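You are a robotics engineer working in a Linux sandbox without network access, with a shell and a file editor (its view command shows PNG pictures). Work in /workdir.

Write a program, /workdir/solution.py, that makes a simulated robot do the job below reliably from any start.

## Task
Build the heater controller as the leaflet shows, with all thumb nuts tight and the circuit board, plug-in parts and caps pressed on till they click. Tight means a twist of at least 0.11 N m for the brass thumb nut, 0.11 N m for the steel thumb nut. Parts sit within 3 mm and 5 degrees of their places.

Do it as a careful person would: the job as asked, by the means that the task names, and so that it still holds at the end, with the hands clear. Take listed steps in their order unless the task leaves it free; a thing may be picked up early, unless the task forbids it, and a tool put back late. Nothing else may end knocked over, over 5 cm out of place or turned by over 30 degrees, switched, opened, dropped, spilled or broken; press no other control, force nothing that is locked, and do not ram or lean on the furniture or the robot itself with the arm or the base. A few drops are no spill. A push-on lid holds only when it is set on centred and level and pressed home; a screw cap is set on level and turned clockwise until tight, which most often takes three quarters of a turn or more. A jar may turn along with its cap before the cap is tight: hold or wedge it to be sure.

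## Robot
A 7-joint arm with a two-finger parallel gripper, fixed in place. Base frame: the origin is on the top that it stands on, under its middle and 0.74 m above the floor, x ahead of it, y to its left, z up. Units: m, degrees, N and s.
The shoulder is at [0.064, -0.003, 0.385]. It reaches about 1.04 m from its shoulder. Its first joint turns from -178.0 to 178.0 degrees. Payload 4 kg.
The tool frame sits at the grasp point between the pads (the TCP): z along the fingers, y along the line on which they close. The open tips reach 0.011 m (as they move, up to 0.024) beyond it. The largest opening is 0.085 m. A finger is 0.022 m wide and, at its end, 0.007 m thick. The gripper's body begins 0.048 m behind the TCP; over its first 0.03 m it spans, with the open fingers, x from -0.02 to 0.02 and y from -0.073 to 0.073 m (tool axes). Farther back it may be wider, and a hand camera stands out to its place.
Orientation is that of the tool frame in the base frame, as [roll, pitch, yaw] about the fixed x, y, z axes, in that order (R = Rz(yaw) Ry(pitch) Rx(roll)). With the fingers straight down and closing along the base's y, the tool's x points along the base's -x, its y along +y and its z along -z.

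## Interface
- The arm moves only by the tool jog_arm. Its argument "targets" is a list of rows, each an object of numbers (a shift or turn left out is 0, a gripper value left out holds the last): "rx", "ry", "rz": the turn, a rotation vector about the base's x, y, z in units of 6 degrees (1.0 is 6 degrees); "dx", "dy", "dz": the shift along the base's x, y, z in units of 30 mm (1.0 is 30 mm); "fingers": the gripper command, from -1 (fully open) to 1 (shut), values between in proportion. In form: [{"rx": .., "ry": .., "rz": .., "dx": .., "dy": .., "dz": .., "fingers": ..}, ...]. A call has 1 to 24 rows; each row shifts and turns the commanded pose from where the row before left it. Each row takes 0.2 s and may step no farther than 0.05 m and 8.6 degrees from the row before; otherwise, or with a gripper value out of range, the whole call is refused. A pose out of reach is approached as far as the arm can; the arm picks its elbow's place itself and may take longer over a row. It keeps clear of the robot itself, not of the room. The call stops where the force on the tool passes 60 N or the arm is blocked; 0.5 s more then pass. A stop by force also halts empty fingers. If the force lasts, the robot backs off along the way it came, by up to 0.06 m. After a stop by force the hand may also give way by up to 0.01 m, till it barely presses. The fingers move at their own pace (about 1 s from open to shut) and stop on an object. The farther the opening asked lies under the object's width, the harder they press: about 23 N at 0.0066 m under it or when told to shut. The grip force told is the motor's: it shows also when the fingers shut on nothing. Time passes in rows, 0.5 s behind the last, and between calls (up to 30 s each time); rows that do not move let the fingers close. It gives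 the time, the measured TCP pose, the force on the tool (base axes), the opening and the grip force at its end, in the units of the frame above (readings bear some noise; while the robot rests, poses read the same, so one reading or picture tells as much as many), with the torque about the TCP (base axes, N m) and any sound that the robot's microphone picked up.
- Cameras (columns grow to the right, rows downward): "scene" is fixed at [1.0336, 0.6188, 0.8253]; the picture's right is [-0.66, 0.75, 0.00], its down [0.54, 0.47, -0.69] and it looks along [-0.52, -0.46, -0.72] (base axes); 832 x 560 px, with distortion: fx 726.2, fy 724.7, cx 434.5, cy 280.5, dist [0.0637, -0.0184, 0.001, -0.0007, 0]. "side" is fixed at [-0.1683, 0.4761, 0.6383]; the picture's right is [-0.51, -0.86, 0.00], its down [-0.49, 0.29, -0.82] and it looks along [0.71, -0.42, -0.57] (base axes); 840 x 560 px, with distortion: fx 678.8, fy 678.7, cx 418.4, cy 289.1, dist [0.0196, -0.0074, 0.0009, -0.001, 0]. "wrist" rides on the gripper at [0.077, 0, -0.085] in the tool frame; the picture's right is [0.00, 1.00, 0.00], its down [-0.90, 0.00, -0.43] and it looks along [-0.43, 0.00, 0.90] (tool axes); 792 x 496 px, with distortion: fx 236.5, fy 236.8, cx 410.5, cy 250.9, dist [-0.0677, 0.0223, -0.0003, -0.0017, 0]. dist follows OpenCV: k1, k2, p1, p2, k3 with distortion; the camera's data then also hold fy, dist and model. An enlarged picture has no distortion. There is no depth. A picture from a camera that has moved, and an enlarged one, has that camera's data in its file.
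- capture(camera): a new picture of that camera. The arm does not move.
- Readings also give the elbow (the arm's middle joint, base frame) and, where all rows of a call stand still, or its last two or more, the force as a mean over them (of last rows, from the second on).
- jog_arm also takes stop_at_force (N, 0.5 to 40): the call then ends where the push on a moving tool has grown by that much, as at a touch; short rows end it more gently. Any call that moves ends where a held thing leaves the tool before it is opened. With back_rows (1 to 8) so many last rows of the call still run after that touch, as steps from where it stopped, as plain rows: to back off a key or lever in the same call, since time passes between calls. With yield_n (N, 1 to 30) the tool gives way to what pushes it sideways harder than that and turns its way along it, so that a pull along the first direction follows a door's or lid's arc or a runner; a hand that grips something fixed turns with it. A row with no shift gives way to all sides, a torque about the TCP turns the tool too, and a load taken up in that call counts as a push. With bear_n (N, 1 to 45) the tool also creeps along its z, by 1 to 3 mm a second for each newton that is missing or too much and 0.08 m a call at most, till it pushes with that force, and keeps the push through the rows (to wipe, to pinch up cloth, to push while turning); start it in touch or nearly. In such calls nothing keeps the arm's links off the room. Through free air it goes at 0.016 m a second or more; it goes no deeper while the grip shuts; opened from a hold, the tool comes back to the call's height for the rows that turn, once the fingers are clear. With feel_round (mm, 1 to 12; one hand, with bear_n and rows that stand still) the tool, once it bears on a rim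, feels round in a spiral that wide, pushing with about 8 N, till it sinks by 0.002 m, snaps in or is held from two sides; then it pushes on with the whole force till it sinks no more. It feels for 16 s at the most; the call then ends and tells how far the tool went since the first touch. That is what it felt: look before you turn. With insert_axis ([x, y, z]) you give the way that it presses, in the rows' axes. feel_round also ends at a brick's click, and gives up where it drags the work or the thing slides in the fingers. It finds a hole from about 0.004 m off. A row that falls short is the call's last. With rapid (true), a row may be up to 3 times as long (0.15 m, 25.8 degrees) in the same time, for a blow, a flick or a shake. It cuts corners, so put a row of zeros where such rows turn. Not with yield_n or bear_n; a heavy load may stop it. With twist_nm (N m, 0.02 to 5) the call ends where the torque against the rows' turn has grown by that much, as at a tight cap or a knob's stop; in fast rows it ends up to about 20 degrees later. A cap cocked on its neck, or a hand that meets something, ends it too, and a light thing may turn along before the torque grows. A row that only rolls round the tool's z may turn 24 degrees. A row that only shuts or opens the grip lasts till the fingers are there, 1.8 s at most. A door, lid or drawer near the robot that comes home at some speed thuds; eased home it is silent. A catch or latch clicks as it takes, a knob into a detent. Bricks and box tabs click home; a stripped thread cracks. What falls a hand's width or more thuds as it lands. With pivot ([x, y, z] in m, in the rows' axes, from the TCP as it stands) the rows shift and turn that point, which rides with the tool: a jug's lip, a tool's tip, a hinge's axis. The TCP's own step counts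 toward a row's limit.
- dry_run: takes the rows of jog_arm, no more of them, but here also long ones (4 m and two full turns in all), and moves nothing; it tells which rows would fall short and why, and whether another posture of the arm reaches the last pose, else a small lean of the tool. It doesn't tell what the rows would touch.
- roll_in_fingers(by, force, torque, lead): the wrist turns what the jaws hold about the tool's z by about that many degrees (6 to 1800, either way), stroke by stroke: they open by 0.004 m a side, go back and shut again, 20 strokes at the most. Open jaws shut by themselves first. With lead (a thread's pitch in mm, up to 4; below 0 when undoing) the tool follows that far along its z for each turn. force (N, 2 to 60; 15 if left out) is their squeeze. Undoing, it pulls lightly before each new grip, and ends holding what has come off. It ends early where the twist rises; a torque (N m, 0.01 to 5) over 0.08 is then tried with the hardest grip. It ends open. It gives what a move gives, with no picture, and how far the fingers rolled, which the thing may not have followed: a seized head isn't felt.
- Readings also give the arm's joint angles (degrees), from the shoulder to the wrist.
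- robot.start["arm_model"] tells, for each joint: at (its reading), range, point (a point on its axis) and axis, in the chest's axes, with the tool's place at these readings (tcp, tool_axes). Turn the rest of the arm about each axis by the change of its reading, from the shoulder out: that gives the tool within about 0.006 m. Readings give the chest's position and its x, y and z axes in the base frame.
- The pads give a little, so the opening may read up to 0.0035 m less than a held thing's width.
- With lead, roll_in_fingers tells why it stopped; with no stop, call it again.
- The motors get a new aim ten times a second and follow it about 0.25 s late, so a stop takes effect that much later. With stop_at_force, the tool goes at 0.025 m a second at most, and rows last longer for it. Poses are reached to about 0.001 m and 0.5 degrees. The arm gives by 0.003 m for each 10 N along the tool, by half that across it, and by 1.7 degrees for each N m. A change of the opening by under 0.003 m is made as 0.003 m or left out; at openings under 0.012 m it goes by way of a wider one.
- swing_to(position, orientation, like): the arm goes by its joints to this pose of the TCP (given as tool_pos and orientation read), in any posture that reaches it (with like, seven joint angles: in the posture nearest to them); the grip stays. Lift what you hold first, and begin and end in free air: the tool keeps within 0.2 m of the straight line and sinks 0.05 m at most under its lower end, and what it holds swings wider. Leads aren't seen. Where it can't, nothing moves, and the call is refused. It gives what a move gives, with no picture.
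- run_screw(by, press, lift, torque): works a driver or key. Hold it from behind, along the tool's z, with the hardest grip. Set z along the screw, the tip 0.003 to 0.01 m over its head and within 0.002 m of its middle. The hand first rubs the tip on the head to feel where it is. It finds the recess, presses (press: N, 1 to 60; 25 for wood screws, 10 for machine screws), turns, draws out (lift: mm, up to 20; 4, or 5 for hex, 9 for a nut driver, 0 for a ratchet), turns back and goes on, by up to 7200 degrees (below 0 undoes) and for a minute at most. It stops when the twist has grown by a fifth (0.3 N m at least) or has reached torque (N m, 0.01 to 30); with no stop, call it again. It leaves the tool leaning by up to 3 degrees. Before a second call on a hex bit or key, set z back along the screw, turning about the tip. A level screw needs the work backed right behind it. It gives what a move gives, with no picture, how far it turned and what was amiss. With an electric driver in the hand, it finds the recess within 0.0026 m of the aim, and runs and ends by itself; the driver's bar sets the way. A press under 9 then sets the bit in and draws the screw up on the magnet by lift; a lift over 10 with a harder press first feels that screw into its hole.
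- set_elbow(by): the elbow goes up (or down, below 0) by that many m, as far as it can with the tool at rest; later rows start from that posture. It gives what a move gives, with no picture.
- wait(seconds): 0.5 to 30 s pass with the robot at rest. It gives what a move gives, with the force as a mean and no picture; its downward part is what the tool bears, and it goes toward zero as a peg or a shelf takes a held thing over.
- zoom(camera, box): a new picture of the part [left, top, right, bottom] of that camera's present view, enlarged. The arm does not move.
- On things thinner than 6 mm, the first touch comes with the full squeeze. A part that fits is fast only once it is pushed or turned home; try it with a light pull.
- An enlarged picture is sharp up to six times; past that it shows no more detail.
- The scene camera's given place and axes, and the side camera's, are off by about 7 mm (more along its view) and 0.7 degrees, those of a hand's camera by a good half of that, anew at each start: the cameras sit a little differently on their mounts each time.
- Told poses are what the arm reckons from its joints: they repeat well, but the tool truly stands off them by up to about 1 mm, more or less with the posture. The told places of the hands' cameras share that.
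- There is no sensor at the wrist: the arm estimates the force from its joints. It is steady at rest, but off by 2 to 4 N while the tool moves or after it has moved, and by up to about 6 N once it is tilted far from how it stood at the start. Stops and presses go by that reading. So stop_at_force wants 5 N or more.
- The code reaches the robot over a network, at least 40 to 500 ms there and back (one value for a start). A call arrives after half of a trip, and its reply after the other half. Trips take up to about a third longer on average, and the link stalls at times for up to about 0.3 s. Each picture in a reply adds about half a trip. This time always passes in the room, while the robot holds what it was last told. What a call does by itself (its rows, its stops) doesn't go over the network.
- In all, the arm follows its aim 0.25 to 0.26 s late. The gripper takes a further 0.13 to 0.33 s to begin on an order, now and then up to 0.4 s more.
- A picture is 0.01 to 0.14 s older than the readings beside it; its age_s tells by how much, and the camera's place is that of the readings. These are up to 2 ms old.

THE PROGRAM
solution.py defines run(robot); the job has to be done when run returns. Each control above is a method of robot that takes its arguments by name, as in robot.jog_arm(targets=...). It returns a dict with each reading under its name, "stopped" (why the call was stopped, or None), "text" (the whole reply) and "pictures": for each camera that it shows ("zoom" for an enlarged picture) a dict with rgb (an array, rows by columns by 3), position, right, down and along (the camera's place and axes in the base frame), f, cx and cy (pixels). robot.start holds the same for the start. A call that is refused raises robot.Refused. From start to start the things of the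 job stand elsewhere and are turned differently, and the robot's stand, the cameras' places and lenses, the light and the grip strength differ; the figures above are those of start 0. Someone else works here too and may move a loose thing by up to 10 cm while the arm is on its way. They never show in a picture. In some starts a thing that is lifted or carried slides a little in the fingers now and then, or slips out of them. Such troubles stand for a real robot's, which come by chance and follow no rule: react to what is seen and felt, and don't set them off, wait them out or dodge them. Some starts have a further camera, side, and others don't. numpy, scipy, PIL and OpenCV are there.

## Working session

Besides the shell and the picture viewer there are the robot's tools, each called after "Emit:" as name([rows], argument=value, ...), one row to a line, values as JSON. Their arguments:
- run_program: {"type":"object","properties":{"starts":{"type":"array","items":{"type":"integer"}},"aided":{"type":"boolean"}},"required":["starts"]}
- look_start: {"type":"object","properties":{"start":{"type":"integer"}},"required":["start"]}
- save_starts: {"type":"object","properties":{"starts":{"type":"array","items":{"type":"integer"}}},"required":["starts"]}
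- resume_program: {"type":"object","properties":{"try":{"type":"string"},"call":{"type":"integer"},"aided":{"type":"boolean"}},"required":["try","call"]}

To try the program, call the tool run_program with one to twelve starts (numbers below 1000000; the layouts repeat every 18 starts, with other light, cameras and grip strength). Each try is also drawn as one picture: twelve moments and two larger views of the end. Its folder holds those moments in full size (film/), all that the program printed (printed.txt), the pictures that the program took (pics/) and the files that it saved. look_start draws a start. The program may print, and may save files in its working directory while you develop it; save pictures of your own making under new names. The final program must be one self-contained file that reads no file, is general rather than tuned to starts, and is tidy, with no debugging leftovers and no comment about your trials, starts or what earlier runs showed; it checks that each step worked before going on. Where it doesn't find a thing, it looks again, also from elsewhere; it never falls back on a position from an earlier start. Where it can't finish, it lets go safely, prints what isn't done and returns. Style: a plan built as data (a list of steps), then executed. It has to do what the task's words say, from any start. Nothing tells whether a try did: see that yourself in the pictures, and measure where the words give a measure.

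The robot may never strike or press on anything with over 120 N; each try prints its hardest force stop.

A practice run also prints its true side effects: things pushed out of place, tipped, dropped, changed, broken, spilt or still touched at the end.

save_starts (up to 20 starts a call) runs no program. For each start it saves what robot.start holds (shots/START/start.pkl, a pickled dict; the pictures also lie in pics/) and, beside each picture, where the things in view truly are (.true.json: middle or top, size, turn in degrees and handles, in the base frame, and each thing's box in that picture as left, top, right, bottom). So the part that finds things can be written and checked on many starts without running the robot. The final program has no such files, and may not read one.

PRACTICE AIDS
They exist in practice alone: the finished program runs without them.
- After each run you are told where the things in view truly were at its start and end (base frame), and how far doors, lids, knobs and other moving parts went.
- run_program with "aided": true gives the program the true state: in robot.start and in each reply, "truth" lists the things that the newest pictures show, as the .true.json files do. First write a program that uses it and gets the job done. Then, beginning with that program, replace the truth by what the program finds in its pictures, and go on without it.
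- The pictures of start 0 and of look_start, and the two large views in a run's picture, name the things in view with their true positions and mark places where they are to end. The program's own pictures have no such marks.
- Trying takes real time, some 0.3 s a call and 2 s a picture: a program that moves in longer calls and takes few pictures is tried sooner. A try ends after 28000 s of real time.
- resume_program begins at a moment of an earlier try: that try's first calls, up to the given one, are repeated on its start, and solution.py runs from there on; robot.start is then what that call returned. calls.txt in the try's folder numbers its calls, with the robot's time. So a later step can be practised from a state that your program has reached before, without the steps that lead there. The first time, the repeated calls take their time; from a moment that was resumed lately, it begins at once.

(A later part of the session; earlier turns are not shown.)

```bash
cd /workdir && cat src/30_vision.py src/35_finder.py
```

```text
# ------------------------------------------------------------------------------------------ seeing

@dataclass(eq=False)
class Body:
    """A shape at a place: in the base frame, or in the tool's frame while it is held."""
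    shape: Shape
    pose: np.ndarray
    held: bool = False

    def placed(self, view):
        return view.tool @ self.pose if self.held else self.pose


class View:
    """A picture without distortion, with its camera and the hand's state when it was taken."""
    WAYS = 8

    def __init__(self, picture, mount=None, opening=OPEN):
        axes = np.column_stack([picture["right"], picture["down"], picture["along"]])
        self.camera = frame(picture["position"], Rotation.from_matrix(axes).as_matrix())
        self.f, self.centre = float(picture["f"]), np.array([picture["cx"], picture["cy"]])
        self.rgb = np.ascontiguousarray(picture["rgb"])
        if picture.get("dist") is not None:
            lens = np.array([[self.f, 0, picture["cx"]], [0, picture.get("fy", self.f), picture["cy"]], [0, 0, 1]])
            ideal = np.array([[self.f, 0, picture["cx"]], [0, self.f, picture["cy"]], [0, 0, 1]])
            self.rgb = cv2.undistort(self.rgb, lens, np.array(picture["dist"], float), None, ideal)
        self.size = np.array(self.rgb.shape[1::-1])
        self.image = cv2.GaussianBlur(np.sqrt(self.rgb.astype(np.float32) + 8) * 22, (0, 0), 0.9)
        self.tool = self.hand = None
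        self._evidence = {}
        if mount is not None:
            self.tool, self.hand = self.camera @ inverse(MOUNT), Body(hand_shape(opening), np.eye(4), held=True)
            self.camera = self.tool @ mount

    @property
    def eye(self):
        return self.camera[:3, 3]

    def project(self, points):
        local = (points - self.eye) @ self.camera[:3, :3]
        return self.f * local[..., :2] / np.maximum(local[..., 2:], 1e-3) + self.centre

    def inside(self, pixels, border=4):
        return np.all((pixels > border) & (pixels < self.size - 1 - border), axis=-1)

    def ray(self, pixels):
        flat = (np.asarray(pixels, float) - self.centre) / self.f
        return np.concatenate([flat, np.ones_like(flat[..., :1])], axis=-1) @ self.camera[:3, :3].T

    def at_height(self, pixels, height):
        ray = self.ray(pixels)
        return self.eye + ray * (height - self.eye[2]) / np.minimum(ray[..., 2:], -1e-3)

    def scale(self, point):
        """Pixels to the metre at that point."""
        return self.f / max((point - self.eye) @ self.camera[:3, 2], 0.02)

    def sample(self, image, pixels):
        pixels = pixels.astype(np.float32)
        return cv2.remap(image, pixels[..., 0], pixels[..., 1], cv2.INTER_LINEAR, borderMode=cv2.BORDER_REPLICATE)

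    def unhidden(self, points, others):
        clear = np.ones(len(points), bool)
        if len(points):
            sight = np.linspace(points.mean(0), self.eye, 12)
            width = np.abs(points - sight[0]).max() * 1.7 + np.linalg.norm(sight[1] - sight[0]) / 2
            for other, grown in others:
                back = inverse(other.placed(self))
                if (np.abs(apply(back, sight) - other.shape.middle) < other.shape.half + width).all(1).any():
                    clear &= ~other.shape.hides(apply(back, points), apply(back, self.eye), grown)
        return clear

    def edges(self, body, others=(), stride=1):
        """A body's visible edge points, their pixels and their normals in the picture."""
        pose = body.placed(self)
        points, directions, facing = body.shape.outline(apply(inverse(pose), self.eye))
        points, directions = apply(pose, points[facing][::stride]), directions[facing][::stride] @ pose[:3, :3].T
        pixels = self.project(points)
        tangents = self.project(points + MM * directions) - pixels
        keep = self.inside(pixels) & (np.linalg.norm(tangents, axis=1) > 0.25 * MM * self.scale(pose[:3, 3]))
        if not self.hand or body.shape is not self.hand.shape:
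            screens = [(body, -0.3 * MM)] + [(other, -0.1 * MM) for other in others if other is not body]
            screens += [(self.hand, (0.25 if body.held else 1.2) * MM)] if self.hand else []
            keep[keep] = self.unhidden(points[keep], screens)
        return points[keep], pixels[keep], unit(tangents[keep])[:, ::-1] * (-1, 1)

    def nearest_edges(self, pixels, normals, reach):
        """How far along each normal the picture has an edge, and whether it has one."""
        offsets = np.arange(-reach - 2, reach + 3, dtype=float)
        lines = pixels[:, None] + offsets[:, None] * normals[:, None]
        sideways = 1.5 * normals[:, None, ::-1] * (-1, 1)
        left, middle, right = (self.sample(self.image, lines + k * sideways) for k in (-1, 0, 1))
        profile = (left + middle + right) / 3
        strength = np.linalg.norm(profile[:, 2:] - profile[:, :-2], axis=2) / 2
        askew = np.linalg.norm(right - left, axis=2)[:, 2:-2] / 3
        before, here, after = strength[:, :-2], strength[:, 1:-1], strength[:, 2:]
        peak = (here > before) & (here >= after) & (here > 2.2) & (here > 1.3 * askew)
        offsets = offsets[2:-2] + 0.5 * (before - after) / np.where(peak, before - 2 * here + after, -1e3)
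        merit = np.where(peak, np.sqrt(here) * np.exp(-2 * (offsets / reach) ** 2), 0)
        best = np.arange(len(pixels)), merit.argmax(1)
        return offsets[best], merit[best] > 0

    def evidence(self, slack):
        """For each way that an edge may run, how well one shows within slack pixels of each pixel."""
        if slack not in self._evidence:
            dx, dy = (cv2.Sobel(self.image, cv2.CV_32F, *order, scale=1 / 8) for order in ((1, 0), (0, 1)))
            xx, yy, xy = (dx * dx).sum(2), (dy * dy).sum(2), (dx * dy).sum(2)
            disc = cv2.getStructuringElement(cv2.MORPH_ELLIPSE, (2 * (slack // 2) + 1,) * 2)
            maps = []
            for angle in np.arange(self.WAYS) * np.pi / self.WAYS:
                c, s = float(np.cos(angle)), float(np.sin(angle))
                across = np.maximum(c * c * xx + 2 * c * s * xy + s * s * yy, 0)
                strength = np.sqrt(across) - 1.7 * np.sqrt(np.maximum(xx + yy - across, 0))
                level = cv2.dilate(np.clip((strength - 1.2) / 4, 0, 1), disc)
                maps.append(cv2.GaussianBlur(level, (0, 0), max(0.5, slack / 3)))
            self._evidence[slack] = np.uint8(255 * np.array(maps) * np.pad(np.ones(self.size[::-1] - 2), 1))
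        return self._evidence[slack]


def spread(sideways, upward, tilt, twist):
    """How far a pose may be off (mm, mm, degrees, degrees), as a sigma for each of its six ways."""
    return np.r_[np.array([sideways, sideways, upward]) * MM, np.radians([tilt, tilt, twist])]


def search(views, shape, poses, shifts, slack, others=(), held=False, points=110):
    """Tries each pose at each shift. Gives (score, pose) with each pose's best shift, the best first."""
    results = []
    for pose in poses:
        total, count = np.zeros(len(shifts)), 0
        for view in views:
            body = Body(shape, pose, held)
            places, _, normals = view.edges(body, others, stride=max(1, len(shape.edges) // (2 * points)))
            local = np.float32((places - view.eye) @ view.camera[:3, :3]).T[:, None]
            steps = np.float32((shifts @ view.tool[:3, :3].T if held else shifts) @ view.camera[:3, :3]).T[:, :, None]
            x, y, depth = local + steps
            u, v = (np.clip(np.int32(view.f * each / depth + float(centre + 0.5)), 0, size - 1)
                    for each, centre, size in zip((x, y), view.centre, view.size))
            ways = np.round(np.arctan2(normals[:, 1], normals[:, 0]) * View.WAYS / np.pi).astype(int) % View.WAYS
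            maps = view.evidence(int(np.clip(2 * round(slack * view.scale(body.placed(view)[:3, 3]) / 2), 2, 12)))
            total += maps.take((ways * view.size[1] + v) * view.size[0] + u).sum(1) / 255
            count += len(places)
        results.append((total.max() / (count + 12 * len(views)), shift(*shifts[total.argmax()]) @ pose))
    return sorted(results, key=lambda result: -result[0])


def grid(radius, step, heights=(0.0,)):
    line = np.arange(-round(radius / step), round(radius / step) + 1) * step
    return lattice(line, line, heights)


def edge_equations(view, body, others, reach):
    """Each seen edge point's miss in pixels, and its gradient against a shift of the point."""
    points, pixels, normals = view.edges(body, others)
    if not len(points):
        return points, points, np.zeros(0), 0
    offsets, found = view.nearest_edges(pixels, normals, reach)
    local = (points - view.eye) @ view.camera[:3, :3]
    slope = np.column_stack([normals, -np.sum(normals * local[:, :2], 1) / local[:, 2]]) * view.f / local[:, 2:]
    return points[found], (slope @ view.camera[:3, :3].T)[found], offsets[found], len(points)


def lever(points, gradients, pose, outer):
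    """Gradients against a nudge of pose, whose outer frame stands at outer."""
    return np.hstack([gradients @ outer[:3, :3], np.cross(points - (outer @ pose)[:3, 3], gradients) @ outer[:3, :3]])


def solve(rows, misses, drift, sigma, width):
    """A robust least-squares step that also pulls back towards the first guess."""
    step, prior = np.zeros(len(sigma)), 1.5 ** 2 / sigma ** 2
    for _ in range(5):
        weights = 1 / (1 + ((misses - rows @ step) / width) ** 2)
        step = np.linalg.solve(rows.T @ (rows * weights[:, None]) + np.diag(prior),
                               rows.T @ (weights * misses) - prior * drift)
    return step


def match(views, body, others=()):
    """The share of a body's visible edge points that have an edge under them, and how many are visible."""
    hits = total = 0
    for view in views:
        _, _, misses, count = edge_equations(view, body, others, 3)
        allowed = np.clip(0.3 * MM * view.scale(body.placed(view)[:3, 3]), 1.0, 2.5)
        hits, total = hits + np.sum(np.abs(misses) < allowed), total + count
    return hits / (total + 8), total


def fit(views, body, sigma, others=(), reaches=(10, 8, 6, 4, 3, 3), anchor=None):
    """Moves the body's pose onto the edges in the pictures and tells how well it matches."""
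    anchor = body.pose if anchor is None else anchor
    for reach in reaches:
        rows, misses = [], []
        for view in views:
            points, gradients, miss, _ = edge_equations(view, body, others, reach)
            rows.append(lever(points, gradients, body.pose, view.tool if body.held else np.eye(4)))
            misses.append(miss)
        step = solve(np.vstack(rows), np.concatenate(misses), difference(body.pose, anchor), sigma, reach / 4)
        body.pose = nudged(body.pose, step)
    return match(views, body, others)[0]


def calibrate(views, finger_views, chassis, seen):
    """Finds how the hand camera really sits, from the chassis as each view has seen it and from the pads."""
    anchor = chassis.pose

    def disagreement(step):
        correction, pose = nudged(MOUNT, step[:6]) @ inverse(MOUNT), nudged(anchor, step[6:])
        misses = [difference(view.tool @ correction @ inverse(view.tool) @ each, pose) / spread(0.3, 0.6, 0.3, 0.1)
                  for view, each in zip(views, seen)]
        return np.concatenate(misses + [step / np.r_[spread(4, 4, 0.5, 0.5), spread(20, 2, 0.15, 5)]])

    step = least_squares(disagreement, np.zeros(12), x_scale=1e-3, loss="soft_l1").x
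    mount, chassis.pose = nudged(MOUNT, step[:6]), nudged(anchor, step[6:])
    sigma = np.r_[spread(4, 4, 0.5, 0.5), spread(20, 2, 0.03, 5), np.tile(spread(0.04, 0.04, 0.01, 0.01), len(views))]
    slips = np.zeros((len(views), 6))
    for round_, reach in enumerate((8, 8, 6, 6, 6, 4, 3, 3)):
        if round_ == 3:
            depths = np.arange(-6, 6, 0.25) * MM
            depth = max(depths, key=lambda z: match(finger_views, Body(finger_views[0].hand.shape, shift(z=z), True))[0])
            mount, chassis.pose = shift(z=-depth) @ mount, shift(z=depth) @ chassis.pose
        rows, misses = [], []
        for index, view in enumerate(views + finger_views):
            on_chassis = index < len(views)
            view.camera = (nudged(view.tool, slips[index]) if on_chassis else view.tool) @ mount
            points, gradients, miss, _ = edge_equations(view, chassis if on_chassis else view.hand, (), reach)
            row = np.zeros((len(miss), len(sigma)))
            row[:, :6] = -lever(points, gradients, mount, view.tool)
            if on_chassis:
                row[:, 6:12] = lever(points, gradients, chassis.pose, np.eye(4))
                row[:, 12 + 6 * index:18 + 6 * index] = -lever(points, gradients, view.tool, np.eye(4))
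            rows.append(row)
            misses.append(miss)
        drift = np.r_[difference(mount, MOUNT), difference(chassis.pose, anchor), slips.ravel()]
        step = solve(np.vstack(rows), np.concatenate(misses), drift, sigma, reach / 4)
        mount, chassis.pose = nudged(mount, step[:6]), nudged(chassis.pose, step[6:12])
        slips += step[12:].reshape(-1, 6)
    for view in views + finger_views:
        view.camera = view.tool @ mount
    return mount


def find_chassis(view):
    """Looks for a grey plate on the yellowish mat, then tests the chassis' edges there: (score, pose)."""
    cell, height, shape = 5 * MM, (MAT_THICKNESS - MAT_TOP) * MM, chassis_shape()
    xs, ys = np.meshgrid(np.arange(-0.5, 1.0, cell), np.arange(-1.0, 1.0, cell))
    pixels = view.project(np.dstack([xs, ys, np.full_like(xs, height)]))
    logs = np.log(view.sample(view.rgb, pixels).astype(np.float32) + 10)
    yellowness = np.clip((logs[..., 0] + logs[..., 1]) / 2 - logs[..., 2], -0.2, 0.45)
    x, y = np.meshgrid(*[np.arange(-30, 31) * cell] * 2)
    yaws, responses = np.arange(0, 180, 5), []
    for c, s in zip(np.cos(np.radians(yaws)), np.sin(np.radians(yaws))):
        outside = np.maximum(np.abs(c * x + s * y) - 0.095, np.abs(c * y - s * x) - 0.065)
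        plate, ring = outside < 0, (outside > 0) & (outside < 0.03)
        responses.append(cv2.filter2D(yellowness, -1, ring / ring.sum() - plate / plate.sum()))
    responses = np.array(responses) * (view.inside(pixels, 30) & (np.hypot(xs, ys) < 0.8))
    poses = []
    for _ in range(5):
        k, row, column = np.unravel_index(responses.argmax(), responses.shape)
        responses[:, max(row - 16, 0):row + 16, max(column - 16, 0):column + 16] = 0
        poses += [shift(xs[row, column], ys[row, column], height) @ turn("z", yaws[k] + flip + more)
                  for flip in (0, 180) for more in (-10, -5, 0, 5, 10)]
    results = [(0.0, poses[0])]
    for _, pose in search([view], shape, poses, grid(0.018, 0.003), 0.004, points=200)[:6]:
        body = Body(shape, pose)
        fit([view], body, spread(10, 8, 0.7, 4), reaches=(5, 4, 3, 3))
        score, count = match([view], body)
        results.append((score * min(1.0, count / 400), body.pose))
    return max(results, key=lambda result: result[0])


# -------------------------------------------------------------------------------- finding the parts

def in_colour(rgb, colour):
    hue, saturation, value = np.moveaxis(cv2.cvtColor(np.float32(rgb), cv2.COLOR_RGB2HSV), -1, 0)
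    hue = (hue + 30) % 360 - 30
    return np.all([(low <= each) & (each <= high) for each, low, high in
                   zip((hue, saturation, value), colour[::2], colour[1::2])], axis=0)


def white_balance(views, chassis):
    """The gains that give the mat its usual colour."""
    points = apply(chassis, lattice(np.arange(-340, 350, 10), np.arange(75, 190, 10), [MAT_TOP]) * MM)
    pixels = [view.project(points) for view in views]
    colours = [view.sample(view.rgb, each[None])[0][view.inside(each)] for view, each in zip(views, pixels)]
    return MAT_COLOUR / np.median(np.vstack(colours), axis=0)


class TopView:
    """Pictures laid flat on the bench, to pick out the spots where a part may lie."""
    CELL, HEIGHT, CORNER = 1.5 * MM, (MAT_TOP + 10) * MM, np.array([-0.45, -0.33])

    def __init__(self, views, chassis, gains):
        self.views, self.chassis = views, chassis
        xs, ys = np.meshgrid(*(np.arange(low, high * MM + 0.005, self.CELL) for low, high in zip(self.CORNER, TABLE_HIGH)))
        self.points = apply(chassis, np.dstack([xs, ys, np.full_like(xs, self.HEIGHT)]))
        self.images, self.free = [], []
        for view in views:
            pixels = view.project(self.points)
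            blurred = cv2.GaussianBlur(view.rgb, (0, 0), max(0.5, 0.4 * self.CELL * view.f / view.eye[2]))
            self.images.append(np.float32(view.sample(blurred, pixels) * gains))
            self.free.append(np.uint8(view.inside(pixels)))
            self._cover(view, self.free[-1], view.hand)

    def _cover(self, view, free, body):
        eye = apply(inverse(self.chassis), view.eye)
        for corners in apply(inverse(self.chassis) @ body.placed(view), body.shape.corners).reshape(-1, 8, 3):
            if corners[:, 2].min() < eye[2]:
                flat = eye + (corners - eye) * (eye[2] - self.HEIGHT) / np.maximum(eye[2] - corners[:, 2:], 0.02)
                hull = cv2.convexHull(np.int32(np.round((flat[:, :2] - self.CORNER) / self.CELL)))
                cv2.fillConvexPoly(free, hull, 0)
                cv2.polylines(free, [hull], True, 0, 2)

    def cover(self, body):
        """Leaves out what this body hides."""
        for view, free in zip(self.views, self.free):
            self._cover(view, free, body)

    def spots(self, kind, count):
        """The likeliest places of a part of this kind."""
        radius = round(kind.patch * MM / self.CELL)
        disc = np.float32(cv2.getStructuringElement(cv2.MORPH_ELLIPSE, (2 * radius + 1,) * 2))
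        total, seen = 0.0, 0.5
        for image, free in zip(self.images, self.free):
            mask = in_colour(image, kind.colour)
            if kind.colour is COLOURS["gold"]:
                mask &= in_colour(image, COLOURS["brass"]) | (image.max(2) > 1.2)
            response = cv2.filter2D(np.float32(mask & free), -1, disc / disc.sum())
            if kind.colour is COLOURS["steel"]:
                response = np.minimum(2 * response, 1) * self.roundness(image, free, radius + 2)
            total, seen = total + response * free, seen + free
        response, spots = cv2.GaussianBlur(np.float32(total / seen), (0, 0), radius / 3), []
        while len(spots) < count and response.max() > 0.06:
            row, column = np.unravel_index(response.argmax(), response.shape)
            spots.append(self.points[row, column])
            cv2.circle(response, (int(column), int(row)), 2 * radius + 2, 0, -1)
        return spots

    @staticmethod
    def roundness(image, free, radius):
        """How much the edges round each cell run all ways, as they do round a small thing."""
        grey = np.log(image.mean(2) + 0.05)
        dx, dy = cv2.Sobel(grey, -1, 1, 0), cv2.Sobel(grey, -1, 0, 1)
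        weight = cv2.erode(free, np.ones((3, 3))) / (dx * dx + dy * dy + 0.1)
        xx, yy, xy = (cv2.blur(each * weight, (2 * radius + 1,) * 2) for each in (dx * dx, dy * dy, dx * dy))
        return 2 * (xx + yy - np.hypot(xx - yy, 2 * xy))


def distinct(rotations, symmetry, degrees):
    """The rotations without those that give a part of this symmetry nearly the same look as an earlier one."""
    kept, limit = [], np.cos(np.radians(degrees))
    for rotation in rotations:
        if kept:
            x, _, z = np.einsum("nij,ij->jn", np.array(kept)[:, :3, :3], rotation[:3, :3])
            if np.any((z > limit) & ((symmetry == 0) | ((np.abs(x) if symmetry == 2 else x) > limit))):
                continue
        kept.append(rotation)
    return kept


def standing_at(kind, rotation, spot, level, eye):
    """The part's pose in this rotation on that level, with its middle in line with the eye and the spot."""
    height = level - ((kind.shape.edges[:, :3] - kind.shape.middle) @ rotation[2, :3]).min()
    return shift(*eye + (spot - eye) * (eye[2] - height) / (eye[2] - spot[2])) @ rotation @ shift(*-kind.shape.middle)


def colour_share(views, body, colour, gains, others=()):
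    """How much of what shows of the body's first solid has this colour."""
    solid, coloured, shown = body.shape.solids[0], 0.0, 1e-6
    inner = solid[:3] + lattice(*[np.linspace(-0.6, 0.6, 5)] * 3) * solid[3:6]
    for view in views:
        points = apply(body.placed(view), inner)
        pixels = view.project(points)
        clear = view.inside(pixels) & view.unhidden(points, [(other, 0) for other in (*others, view.hand)])
        area = cv2.contourArea(cv2.convexHull(np.float32(pixels)))
        coloured += area * np.sum(clear & in_colour(view.sample(view.rgb, pixels[None]) * gains, colour)[0])
        shown += area * clear.sum()
    return coloured / shown


def best_fit(views, kind, poses, reach, others, tries, held=False):
    """Shifts each pose by up to reach onto the edges and fits the likeliest ones: (score, pose)."""
    slack = max(reach / 6, 0.1 * kind.shape.radius if kind.shape.radius < 0.03 else 0.003)
    found = search(views, kind.shape, poses, grid(reach, slack * 0.7), slack, others, held, points=70)[:tries]
    results = [(0.0, poses[0])]
    for _, pose in found:
        body = Body(kind.shape, pose, held)
        results.append((refine(views, body, spread(3, 3, 8, 8), others, 2 * slack), body.pose))
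    return max(results, key=lambda result: result[0])


def refine(views, body, sigma, others, miss):
    """Fits a body that may be off by miss."""
    first = np.clip(miss * max(view.scale(body.placed(view)[:3, 3]) for view in views), 4, 24)
    return fit(views, body, sigma, others, np.round(np.geomspace(first, 3, 7)).astype(int))


def recognise(views, kind, spot, levels, others, thorough=True):
    """Finds how a part of this kind lies near the spot, on one of these levels: (score, pose)."""
    eye = min((view.eye for view in views), key=lambda eye: np.linalg.norm(eye[:2] - spot[:2]))
    step, reach = np.clip(0.17 / kind.shape.radius, 3, 15), 0.006 + 0.3 * kind.shape.radius
    rests = distinct([turn("z", yaw) @ turn(*rest) for rest in kind.rests for yaw in np.arange(0, 360, step)],
                     kind.symmetry, step / 2)
    poses = [standing_at(kind, rotation, spot, level, eye) for level in levels for rotation in rests]
    score, pose = best_fit(views, kind, poses, reach, others, 5)
    if thorough and score < 0.75 and len(kind.rests) > 1:
        anyhow = [frame(rotation=each) for each in Rotation.random(2500, 0).as_matrix()]
        poses = [standing_at(kind, rotation, apply(pose, kind.shape.middle), min(levels), eye)
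                 for rotation in distinct(anyhow, kind.symmetry, 20 if kind.symmetry else 14)]
        score, pose = max((score, pose), best_fit(views, kind, poses, 0.006, others, 10), key=lambda result: result[0])
    return score, pose


def find_panels(views, kind, chassis, others):
    """Scans the mat for panels of this kind's length that stand in their feet: (score, pose), the best first."""
    stood, found, results = kind.shape.joined(feet_shape(kind.shape)), [], []
    for x, y, yaw in itertools.product(np.arange(-300, 301, 60), np.arange(-160, 161, 54), (0, 90)):
        pose = chassis @ shift(x * MM, y * MM, MAT_TOP * MM) @ turn("z", yaw)
        near = sorted(views, key=lambda view: np.linalg.norm(view.eye - pose[:3, 3]))[:3]
        found += search(near, stood, [pose], grid(0.03, 0.0025) @ chassis[:3, :3].T, 0.003, points=90)
    for _, pose in sorted(found, key=lambda result: -result[0])[:14]:
        along = lattice(np.arange(-70, 70, 2), (-2, -1, 0, 1, 2), [0]) * MM @ pose[:3, :3].T
        leaning = [pose @ turn("x", angle) for angle in (-2, 0, 2)]
        body = Body(stood, search(views, stood, leaning, along, 0.001, others)[0][1])
        if all(apart(body.pose, other)[0] > 0.01 for _, other in results):
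            results.append((refine(views, body, spread(3, 0.5, 2, 2), others, 0.001), body.pose))
    return sorted(results, key=lambda result: -result[0])
```

```bash
cd /workdir && cat src/40_arm.py src/50_bench.py dev/hook.py dev/x_survey.py dev/t_find.py dev/lib.py
```

```text
# ----------------------------------------------------------------------------------------- the arm

class Arm:
    """The arm's kinematics, from the model that the robot tells. Joint angles are in radians."""

    def __init__(self, start):
        model, chest = start["arm_model"], frame(start["chest position"], np.transpose(start["chest axes"]))
        self.rest, self.limits = np.radians(model["at"]), np.radians(model["range"])
        self.points, self.axes = apply(chest, model["point"]), unit(np.array(model["axis"]) @ chest[:3, :3].T)
        self.tool = chest @ frame(model["tcp"], Rotation.from_matrix(np.transpose(model["tool_axes"])).as_matrix())
        self.skews = np.cross(np.eye(3), self.axes[:, None])
        self.shoulder = np.r_[self.points[0, :2], self.points[1, 2]]
        self.links = np.linalg.norm(np.diff(np.vstack([self.points[1::2], self.tool[:3, 3]]), axis=0), axis=1)

    def forward(self, angles):
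        """The tool's pose, and each joint's point and axis."""
        change = (angles - self.rest)[:, None, None]
        turns = np.eye(3) + np.sin(change) * self.skews + (1 - np.cos(change)) * self.skews @ self.skews
        rotation, offset, points, axes = np.eye(3), np.zeros(3), np.zeros((7, 3)), np.zeros((7, 3))
        for k in range(7):
            points[k], axes[k] = rotation @ self.points[k] + offset, rotation @ self.axes[k]
            rotation = rotation @ turns[k]
            offset = points[k] - rotation @ self.points[k]
        return frame(offset, rotation) @ self.tool, points, axes

    def refine(self, pose, angles):
        """Joint angles near the given ones that reach the pose, or None."""
        for _ in range(12):
            tool, points, axes = self.forward(angles)
            miss = np.r_[pose[:3, 3] - tool[:3, 3], 0.3 * cv2.Rodrigues(pose[:3, :3] @ tool[:3, :3].T)[0].ravel()]
            if np.linalg.norm(miss) < 0.3 * MM:
                return angles
            jacobian = np.vstack([np.cross(axes, tool[:3, 3] - points).T, 0.3 * axes.T])
            angles = angles + jacobian.T @ np.linalg.solve(jacobian @ jacobian.T + 1e-5 * np.eye(6), miss)
        return None

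    def solutions(self, pose, swivel):
        """The postures that reach the pose with the elbow swivelled that many degrees from straight up."""
        upper, lower, hand = self.links
        to_wrist = pose[:3, 3] - hand * pose[:3, 2] - self.shoulder
        span = np.linalg.norm(to_wrist)
        bend = (span ** 2 - upper ** 2 - lower ** 2) / (2 * upper * lower)
        if abs(bend) > 1:
            return
        along = to_wrist / span
        up = Rotation.from_rotvec(along * np.radians(swivel)).apply(unit(UP - along[2] * along))
        share = (upper + lower * bend) / span
        to_elbow, across = share * along + np.sqrt(1 - share ** 2) * up, np.cross(up, along)
        upper_arm = np.column_stack([np.cross(across, to_elbow), across, to_elbow])
        forearm = upper_arm @ turn("y", np.degrees(np.arccos(bend)))[:3, :3]
        seed = np.r_[self.zyz(upper_arm) * (1, 1, -1), np.arccos(bend),
                     self.zyz(forearm.T @ pose[:3, :3] * (-1, -1, 1)) * (-1, 1, -1)]
        angles = self.refine(pose, seed)
        if angles is not None:
            flipped = angles * (1, 1, 1, 1, 1, -1, 1) + np.array([0, 0, 0, 0, 1, 0, 1]) * np.pi
            yield from (np.radians(wrapped(np.degrees(each))) for each in (angles, flipped))

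    @staticmethod
    def zyz(rotation):
        return np.array([np.arctan2(rotation[1, 2], rotation[0, 2]), np.arccos(np.clip(rotation[2, 2], -1, 1)),
                         np.arctan2(rotation[2, 1], -rotation[2, 0])])

    def strain(self, angles):
        """How awkward a posture is: near a joint's limit, stretched out or with a straight wrist."""
        room = np.degrees(np.minimum(angles - self.limits[:, 0], self.limits[:, 1] - angles))
        elbow, roll, wrist = np.degrees(np.abs(angles[3:6]))
        if room.min() < 3 or elbow < 16 or wrist < 6:
            return np.inf
        return np.sum(np.maximum(20 - room, 0)) + max(35 - elbow, 0) + 2 * max(20 - wrist, 0) + 0.1 * roll

    def posture(self, poses):
        """The easiest posture at the first pose from which the arm can go on through the others: (strain, angles)."""
        best = np.inf, None
        for swivel in (0, -20, 20, -40, 40):
            if best[0] < abs(swivel) / 2:
                break
            for first in self.solutions(poses[0], swivel):
                angles, worst = first, self.strain(first)
                for pose in poses[1:]:
                    angles = self.refine(pose, angles) if worst < np.inf else None
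                    worst = np.inf if angles is None else max(worst, self.strain(angles))
                if worst + abs(swivel) / 2 < best[0]:
                    best = worst + abs(swivel) / 2, first
        return best

    def forearm_balls(self, angles):
        points = self.forward(angles)[1]
        return np.column_stack([np.linspace(points[3], points[5], 6), np.full(6, 0.05)])


def moved(pose, balls):
    return np.column_stack([apply(pose, balls[:, :3]), balls[:, 3]])


def clearance(balls, bodies, enough=0.03):
    """The least gap between the balls and the bodies, counted up to enough."""
    for body in bodies:
        local = apply(inverse(body.pose), balls[:, :3])
        near = np.all(np.abs(local - body.shape.middle) < body.shape.half + balls[:, 3:] + enough, axis=1)
        if near.any():
            enough = min(enough, np.min(body.shape.distance(local[near]) - balls[near, 3]))
    return enough


def between(start, end, count):
    """Poses along the straight way from start to end, the end included."""
    step = difference(end, start)
    return [nudged(start, step * (k + 1) / count) for k in range(count)]


class Trouble(Exception):
    """A step went wrong in a way that another attempt may mend."""


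class Hand:
    """The robot's controls in metres and poses, with its latest readings."""

    def __init__(self, robot):
        self.robot, self.reply, self.mount = robot, robot.start, MOUNT
        self.lens = robot.start["pictures"]["wrist"]
        self.sounds = ""

    @property
    def tool(self):
        rotation = Rotation.from_euler("xyz", self.reply["orientation"], degrees=True)
        return frame(self.reply["tool_pos"], rotation.as_matrix())

    @property
    def angles(self):
        return np.radians(self.reply["joint angles"])

    @property
    def width(self):
        return float(np.clip(self.reply["width"], 0, OPEN))

    @property
    def force(self):
        return np.array(self.reply["ft_force"])

    def do(self, control, **arguments):
        try:
            self.reply = getattr(self.robot, control)(**arguments)
        except self.robot.Refused as refusal:
            raise Trouble(f"{control} was refused: {refusal}") from refusal
        return self.reply["stopped"]

    def jog(self, steps, **options):
        """Runs steps (a shift in m and a turn in radians each) and tells why they stopped, if they did."""
        scale = np.repeat([1 / 0.03, np.degrees(1) / 6], 3)
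        rows = [dict(zip(("dx", "dy", "dz", "rx", "ry", "rz"), map(float, step * scale))) for step in steps]
        for first in range(0, len(rows), 24):
            if self.do("jog_arm", targets=rows[first:first + 24], **options):
                break
        return self.reply["stopped"]

    def move(self, goal, stride=0.025, **options):
        """Goes straight to the goal, in rows no longer than stride."""
        distance, angle = apart(goal, self.tool)
        count = int(max(distance / stride, angle / 6)) + 1
        return self.jog([difference(goal, self.tool) / count] * count, **options)

    def swing(self, goal, angles):
        orientation = Rotation.from_matrix(goal[:3, :3]).as_euler("xyz", degrees=True)
        return self.do("swing_to", position=goal[:3, 3].tolist(), orientation=orientation.tolist(),
                       like=np.degrees(angles).tolist())

    def grip(self, opening):
        self.do("jog_arm", targets=[{"fingers": float(np.clip(1 - 2 * opening / OPEN, -1, 1))}])

    def look(self, points=None, margin=0.01):
        """A picture of the hand camera, enlarged to show these points with a margin round them."""
        if points is None:
            return View(self.robot.capture(camera="wrist")["pictures"]["wrist"], self.mount, self.width)
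        local = apply(inverse(self.tool @ self.mount), points)
        local[:, 2] = np.maximum(local[:, 2], 0.02)
        size = np.array(self.lens["rgb"].shape[1::-1])
        matrix = np.array([[self.lens["f"], 0, self.lens["cx"]], [0, self.lens["f"], self.lens["cy"]], [0, 0, 1]])
        local[:, :2] = np.clip(local[:, :2], -2 * local[:, 2:], 2 * local[:, 2:])
        pixels = cv2.projectPoints(local, np.zeros(3), np.zeros(3), matrix, np.array(self.lens["dist"], float))[0][:, 0]
        border = margin * self.lens["f"] / local[:, 2:]
        low, high = np.maximum((pixels - border).min(0), 0), np.minimum((pixels + border).max(0), size)
        half = size / 2 * np.clip(np.max((high - low) / size), 1 / 6, 0.9)
        middle = np.clip((low + high) / 2, half, size - half)
        box = np.round(np.r_[middle - half, middle + half]).astype(int).tolist()
        return View(self.robot.zoom(camera="wrist", box=box)["pictures"]["zoom"], self.mount, self.width)


# --------------------------------------------------------------------------------- the work place

class Workplace:
    """What the robot knows of its bench, and how it gets about there."""

    def __init__(self, robot):
        self.hand, self.arm = Hand(robot), Arm(robot.start)
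        self.chassis = Body(chassis_shape(), None)
        self.fixtures, self.parts, self.held = [], [], None

    @property
    def level(self):
        """The height of the mat's top."""
        return self.chassis.pose[2, 3] + MAT_TOP * MM

    def obstacles(self, *but):
        placed = [part for part in self.parts if part.pose is not None and not part.held]
        return [body for body in self.fixtures + placed if body not in but]

    def balls(self, opening):
        """The hand with what it holds, as balls in the tool's frame."""
        if self.held is None:
            return hand_balls(opening)
        corners = apply(self.held.pose, self.held.shape.corners)
        return np.vstack([hand_balls(opening), np.column_stack([corners, np.zeros(len(corners))])])

    def gap(self, angles, balls):
        tool = self.arm.forward(angles)[0]
        return clearance(np.vstack([moved(tool, balls), self.arm.forearm_balls(angles)]), self.obstacles())

    def travel(self, goal, angles):
        """Swings to the goal by the joints, with the arm raised on the way as far as is needed."""
        start, balls = self.hand.angles, self.balls(self.hand.width)
        needed = min(0.025, self.gap(start, balls) - 0.003, self.gap(angles, balls) - 0.003)
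        for raised, both_ends in ((0, False), (8, False), (16, False), (12, True), (25, True), (40, True)):
            lift = np.radians([0, -raised, 0, 0, 0, 0, 0])
            count = int(np.degrees(np.abs(angles - start)[:6].max()) / 50) + (2 if raised else 1)
            stops = np.linspace(start, angles, count + 1) + lift
            route = [start, *(stops if both_ends else stops[1:-1]), angles]
            path = np.vstack([np.linspace(a, b, 12) for a, b in zip(route, route[1:])])
            if all(self.gap(each, balls) >= needed for each in path):
                break
        else:
            raise Trouble("there is no clear way for the arm")
        for stop in route[1:]:
            if self.hand.swing(goal if stop is angles else self.arm.forward(stop)[0], stop):
                raise Trouble(f"the arm was stopped on its way: {self.hand.reply['stopped']}")

    def viewpoint(self, target, distance, yaws, tilts=(0, 15, 30, -15, -30), bias=12):
        """The easiest pose that has the target that far from the camera, bias degrees off the fingers' way."""
        balls, best = self.balls(self.hand.width), (np.inf, None, None)
        sight = self.hand.mount[:3, 3] + distance * turn("y", -bias)[:3, 2]
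        for (rank, yaw), tilt in itertools.product(enumerate(yaws), tilts):
            pose = shift(*target) @ hand_down(yaw, tilt) @ shift(*-sight)
            cost = 4 * rank + abs(tilt - tilts[0])
            strain, angles = self.arm.posture([pose]) if cost < best[0] else (np.inf, None)
            if cost + strain < best[0] and self.gap(angles, balls) > 0.025:
                best = cost + strain, pose, angles
        if best[1] is None:
            raise Trouble("there is no place to look from")
        return best[1:]

    def outward(self, point):
        """Yaws for the hand at a point, with the camera away from the arm's column first."""
        bearing = np.degrees(np.arctan2(*(point[:2] - self.arm.shoulder[:2])[::-1]))
        return bearing + np.array([0, 40, -40, 80, -80, 120, -120, 160, -160])

    def find_chassis(self):
        """Finds the chassis in the first pictures, or else in new ones from high above."""
        pictures = self.hand.robot.start["pictures"]
        sightings = [find_chassis(View(pictures["wrist"], MOUNT))]
        if sightings[0][0] < 0.5:
            sightings += [find_chassis(View(pictures[name])) for name in pictures if name != "wrist"]
        for bearing in (0, -45, 45, -90, 90):
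            if max(score for score, _ in sightings) >= 0.5:
                break
            self.hand.move(shift(z=0.45 - self.hand.tool[2, 3]) @ self.hand.tool)
            overview = turn("z", bearing) @ shift(0.45, 0, 0.45) @ hand_down(0, 15)
            self.travel(overview, self.arm.posture([overview])[1])
            sightings.append(find_chassis(self.hand.look()))
        score, pose = max(sightings, key=lambda sighting: sighting[0])
        if score < 0.5:
            raise Trouble("the chassis was not found")
        self.anchor(shift(*pose[:2, 3], (MAT_THICKNESS - MAT_TOP) * MM) @ turn("z", heading(pose)))

    def anchor(self, pose):
        """Sets the chassis and the bench's fixed things round it."""
        self.chassis.pose = pose
        self.fixtures = [self.chassis, Body(bench_shape(), pose), Body(holders_shape(), pose),
                         Body(leaflet_shape(), pose @ LEAFLET_PLACE), Body(stand_shape(), np.eye(4))]

    def calibrate(self):
        """Looks at the chassis from all sides to learn its exact place and how the camera sits."""
        views, hand = [], self.hand
        middle = apply(self.chassis.pose, [0, 0, 25 * MM])
        bearing = self.outward(middle)[0]
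        hand.grip(0.06)
        for yaw, tilt in ((135, 0), (45, 20), (-45, -5), (-135, 15), (0, 0)):
            self.travel(*self.viewpoint(middle, 0.24, bearing + yaw + np.array([0, 15, -15]), (tilt, tilt + 10, 0)))
            views.append(hand.look(apply(self.chassis.pose, self.chassis.shape.corners), 0.012))
        pads = [hand.look(apply(hand.tool, views[-1].hand.shape.corners[[0, 7, 80, 87]]), 0.012)]
        slips = []
        for view in views:
            body = Body(self.chassis.shape, self.chassis.pose)
            turned = [body.pose @ turn("z", more) for more in np.arange(-2.5, 3)]
            body.pose = search([view], body.shape, turned, grid(0.021, 0.0015), 0.002, points=200)[0][1]
            fit([view], body, spread(3, 3, 1, 1))
            slips.append(body.pose)
        hand.mount = calibrate(views, pads, self.chassis, slips)
        if match(views, self.chassis)[0] < 0.5:
            raise Trouble("the chassis does not look as it should")
        self.anchor(self.chassis.pose)

# ======== DEV HOOKS
import builtins, pickle, time as _time, traceback
_LOG=open('log.txt','w'); _T0=_time.time(); VIEWS=[]
def log(*a): builtins.print(*a,file=_LOG,flush=True)
def fmt(p): return f"[{p[0,3]*1e3:.2f} {p[1,3]*1e3:.2f} {p[2,3]*1e3:.2f} | {' '.join('%.2f'%x for x in Rotation.from_matrix(p[:3,:3]).as_euler('xyz',degrees=True))}]"
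def fd(e): return f"[{' '.join('%.2f'%x for x in e[:3]*1e3)} | {' '.join('%.2f'%x for x in np.degrees(e[3:]))}]"
NC=[0]; WP=[None]
class Spy:
    def __init__(s,r): s._r=r; s.start=r.start; s.Refused=r.Refused
    def __getattr__(s,n):
        def f(**k):
            try: r=getattr(s._r,n)(**k)
            except s._r.Refused as e:
                NC[0]+=1; log(f'#{NC[0]} {n} REFUSED {e} {k}'); raise
            NC[0]+=1
            if n in('zoom','capture'):
                p=dict(list(r['pictures'].values())[0]); p.update(tool=WP[0].hand.tool,width=WP[0].hand.width,mount=WP[0].hand.mount if WP[0] else None)
                VIEWS.append((NC[0],p)); log(f'#{NC[0]} {n} {k.get("box","")}')
                if SAVE:
                    q=dict(p); q['rgb']=None; pickle.dump(q,open(f'v{NC[0]:04d}.pkl','wb'))
                return r
            a={x:y for x,y in k.items() if x not in('targets','position','orientation','like')}
            if 'targets' in k:
                t=k['targets']; a['n']=len(t); a['d']=[round(sum(x.get(c,0) for x in t)*30,2) for c in('dx','dy','dz')]
                if 'fingers' in t[-1]: a['w']=round((1-t[-1]['fingers'])*42.5,1)
            if 'like' in k: a['err']=round(float(np.abs(np.array(k['like'])-r['joint angles']).max()),1)
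            T=frame(r['tool_pos'],Rotation.from_euler('xyz',r['orientation'],degrees=True).as_matrix())
            if WP[0] is not None and WP[0].chassis.pose is not None: T=inverse(WP[0].chassis.pose)@T
            std=('clock','tool_pos','orientation','ft_force','mean force','moment','width','gripper_force','joint angles','elbow','stopped','text','pictures','truth','chest position','chest axes')
            ex={x:y for x,y in r.items() if x not in std}
            log(f"#{NC[0]} t={r['clock']:.0f}/{_time.time()-_T0:.0f} {n} {a} -> {(T[:3,3]*1e3).round(1)} F={r['ft_force']} w={r['width']*1e3:.1f} g={r['gripper_force']} {r['stopped'] or ''} {ex or ''}"+(f" M={r['moment']}" if n=='roll_in_fingers' or 'twist_nm' in k else ''))
            if TEXT: log('   '+r['text'].replace('\n',' ; '))
            return r
        return f
SAVE=True; TEXT=False
def run(robot):
    w=Workplace(Spy(robot)); WP[0]=w; h=w.hand
    w.find_chassis(); log('coarse',fmt(w.chassis.pose))
    w.calibrate(); log('chassis',fmt(w.chassis.pose),'mount',fd(difference(h.mount,MOUNT)))
    h.grip(OPEN)
    for y,xs in ((0.13,(-0.3,-0.1,0.1,0.3)),(-0.07,(0.3,0.1,-0.1,-0.3))):
        for x in xs:
            c=apply(w.chassis.pose,[x,y,MAT_TOP*MM])
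            try: w.travel(*w.viewpoint(c,0.33,w.outward(c),bias=6))
            except Trouble as e: log('TROUBLE',e); continue
            h.look(c[None],0.15)
    pickle.dump((w.chassis.pose,h.mount),open('cal.pkl','wb'))
    if abs(robot.start['tool_pos'][0]-0.3454)<0.002:
        c=apply(w.chassis.pose,[0,0,0.02]); w.travel(*w.viewpoint(c,0.2,w.outward(c)))
        pts=apply(w.chassis.pose,w.chassis.shape.corners)
        def meas(tag):
            v=h.look(pts,0.005); b=Body(w.chassis.shape,w.chassis.pose); sc=fit([v],b,spread(2,2,.01,1))
            true=w.chassis.pose@inverse(b.pose)@v.tool
            log(tag,'told',fd(difference(h.tool,T0)),'cam',fd(difference(v.tool,T0)),'seen',fd(difference(true,T0)),round(sc,2))
        T0=h.tool; meas('start')
        for st in ([0,0,0],[0,0,0],[0,0,0],[.3,0,0],[.3,0,0],[0,.3,0],[0,-.3,0],[0,0,-10],[0,0,-10],[0,0,20]):
            h.jog([np.r_[st,0,0,0]*MM]); meas(str(st))
        h.do('wait',seconds=1); meas('wait')
        for st in (.3,.3,-.6):
            h.jog([np.r_[0,0,0,0,0,np.radians(st)]]); meas('rz'+str(st))
        h.jog([np.r_[0,0,0,np.radians(.3),0,0]]); meas('rx.3')
exec(open('/workdir/dev/lib.py').read())
NAME={'lid':'lid','circuit board':'board','heat sink':'sink','relay':'relay','red plug':'red','blue plug':'blue','yellow plug':'yellow','purple plug':'purple','brass nut':'brass','steel nut':'steel','silver panel':'silver','black panel':'mains','vent panel':'vent'}
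for s in map(int,sys.argv[1:] or SURV):
    ch,m,V=survey(s); t0=time.time(); g=white_balance(V,ch); T=TopView(V,ch,g); known=[Body(chassis_shape(),ch),Body(holders_shape(),ch),Body(leaflet_shape(),ch@LEAFLET_PLACE)]
    for b in known+[Body(stand_shape(),np.eye(4))]: T.cover(b)
    T.cover(Body(Shape(3).solid(0,0,0,20,190,130),ch))
    lev=ch[2,3]+MAT_TOP*MM; o=[]
    for name,k in KINDS.items():
        n=2 if 'nut' in name or 'vent' in name else 1
        if k.patch==0:
            R=[]
            for sc,p in find_panels(V,k,ch,known):
                if all(np.linalg.norm(p[:3,3]-q[:3,3])>0.03 for _,q in R) and clearance(np.r_[apply(p,k.shape.middle),0][None],known)>0.004 and colour_share(V,Body(k.shape,p),k.colour,g,known)>0.3: R.append((sc,p))
        else:
            R=[]
            for i,sp in enumerate(T.spots(k,n+(4 if 'steel' in name else 2))):
                l=apply(inverse(ch),sp)/MM; d=min((l[:2]-MAT_LOW).min(),(MAT_HIGH-l[:2]).min()); L=[lev+k.perch*MM]*int(d>-10)+[lev-0.0114]*int(d<5)
                vs=[v for v in V if v.inside(v.project(sp),3)] or V
                R.append(recognise(vs,k,sp,L,known,False))
            R.sort(key=lambda r:-r[0])
        for sc,p in R[:n]:
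            c=apply(p,k.shape.middle); tt=[t for t in _truth(s) if NAME.get(name,'?') in t['name']]; e=''
            if tt:
                t=min(tt,key=lambda t:np.linalg.norm(t['centre']-c)); dd=np.linalg.norm(t['centre'][:2]-c[:2])*1e3
                e=(f'!{dd:.0f}mm' if dd>4 else '')+(f'!t{lean(p):.0f}/{t["tilt"]}' if abs(lean(p)-t['tilt'])>6 else '')
                if name in('lid','circuit board') and abs(wrapped(heading(p)-t['yaw']-180))>3: e+='!yaw'
            else: e=f't{lean(p):.0f}'
            o.append(f'{name[:3]}{name.split()[-1][0]} {sc:.2f}{e}'); b=Body(k.shape,p); known.append(b); T.cover(b)
            if k.patch==0: T.cover(Body(feet_shape(k.shape),p))
        o[-1]+=f'({R[n][0]:.2f})' if len(R)>n else '' if len(R)==n else ' MISSING '+name
    print(s,f'{time.time()-t0:.0f}s',' '.join(o))
import glob, pickle, sys, json, time
for f in sorted(glob.glob('/workdir/src/*.py')): exec(compile(open(f).read(),f,'exec'))
def _truth(s):
    out=[]
    for c in ('scene','side','wrist'):
        try: T=json.load(open(f'/workdir/shots/{s}/pics/000_{c}.true.json'))['things']
        except FileNotFoundError: continue
        for t in T:
            if not any(t['name']==o['name'] and t['centre']==o['centre'] for o in out): out.append(t)
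    return out
def matpose(s):
    lid=[t for t in _truth(s) if 'lid' in t['name']][0]; a=round(wrapped(lid['yaw']-180)/45)*45
    return shift(*lid['centre'][:2])@turn('z',a)@shift(-0.76,0.045)
def true_chassis(s): return matpose(s)@shift(0.522,-0.010,0.0177)
def start(s): return pickle.load(open(f'/workdir/shots/{s}/start.pkl','rb'))
def overlay(view,bodies,others=(),k=1):
    im=cv2.resize(view.rgb[:,:,::-1],None,fx=k,fy=k)
    for b in bodies:
        p,uv,n=view.edges(b,others)
        if not len(p): continue
        d,g=view.nearest_edges(uv,n,3)
        for (a,c),e,gg in zip(uv,d,g): cv2.circle(im,(int(round(k*(a+.5)-.5)),int(round(k*(c+.5)-.5))),1,(0,255,0) if gg and abs(e)<1.2 else (0,0,255),-1)
    return im
import os
def runviews(d,mount=None):
    ps=sorted(f for f in glob.glob(d+'/pics/*.png') if not os.path.basename(f).startswith('000_'))
    vs=sorted(glob.glob(d+'/v[0-9]*.pkl')); out={}
    assert len(ps)>=len(vs),(len(ps),len(vs))
    for a,b in zip(ps[len(ps)-len(vs):],vs): out[int(os.path.basename(b)[1:5])]=(a,b)
    return out
def loadview(ab,mount=None):
    p=pickle.load(open(ab[1],'rb')); p['rgb']=cv2.imread(ab[0])[:,:,::-1]
    return View(p,p['mount'] if mount is None else mount,min(p['width'] or (0.0604 if int(ab[1][-8:-4])<15 and ab[1][-8:-4]<sorted(glob.glob(os.path.dirname(ab[1])+'/v*.pkl'))[6][-8:-4] else OPEN),OPEN))
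SURV={0:'runs/006_start0',**{s:f'runs/007_start{s}' for s in (1,2,3,4,7,8,9,10,11,13,14,15)}}
def survey(s):
    ch,m=pickle.load(open(SURV[s]+'/cal.pkl','rb')); return ch,m,[loadview(x,m) for x in list(runviews(SURV[s]).values())[6:14]]
```

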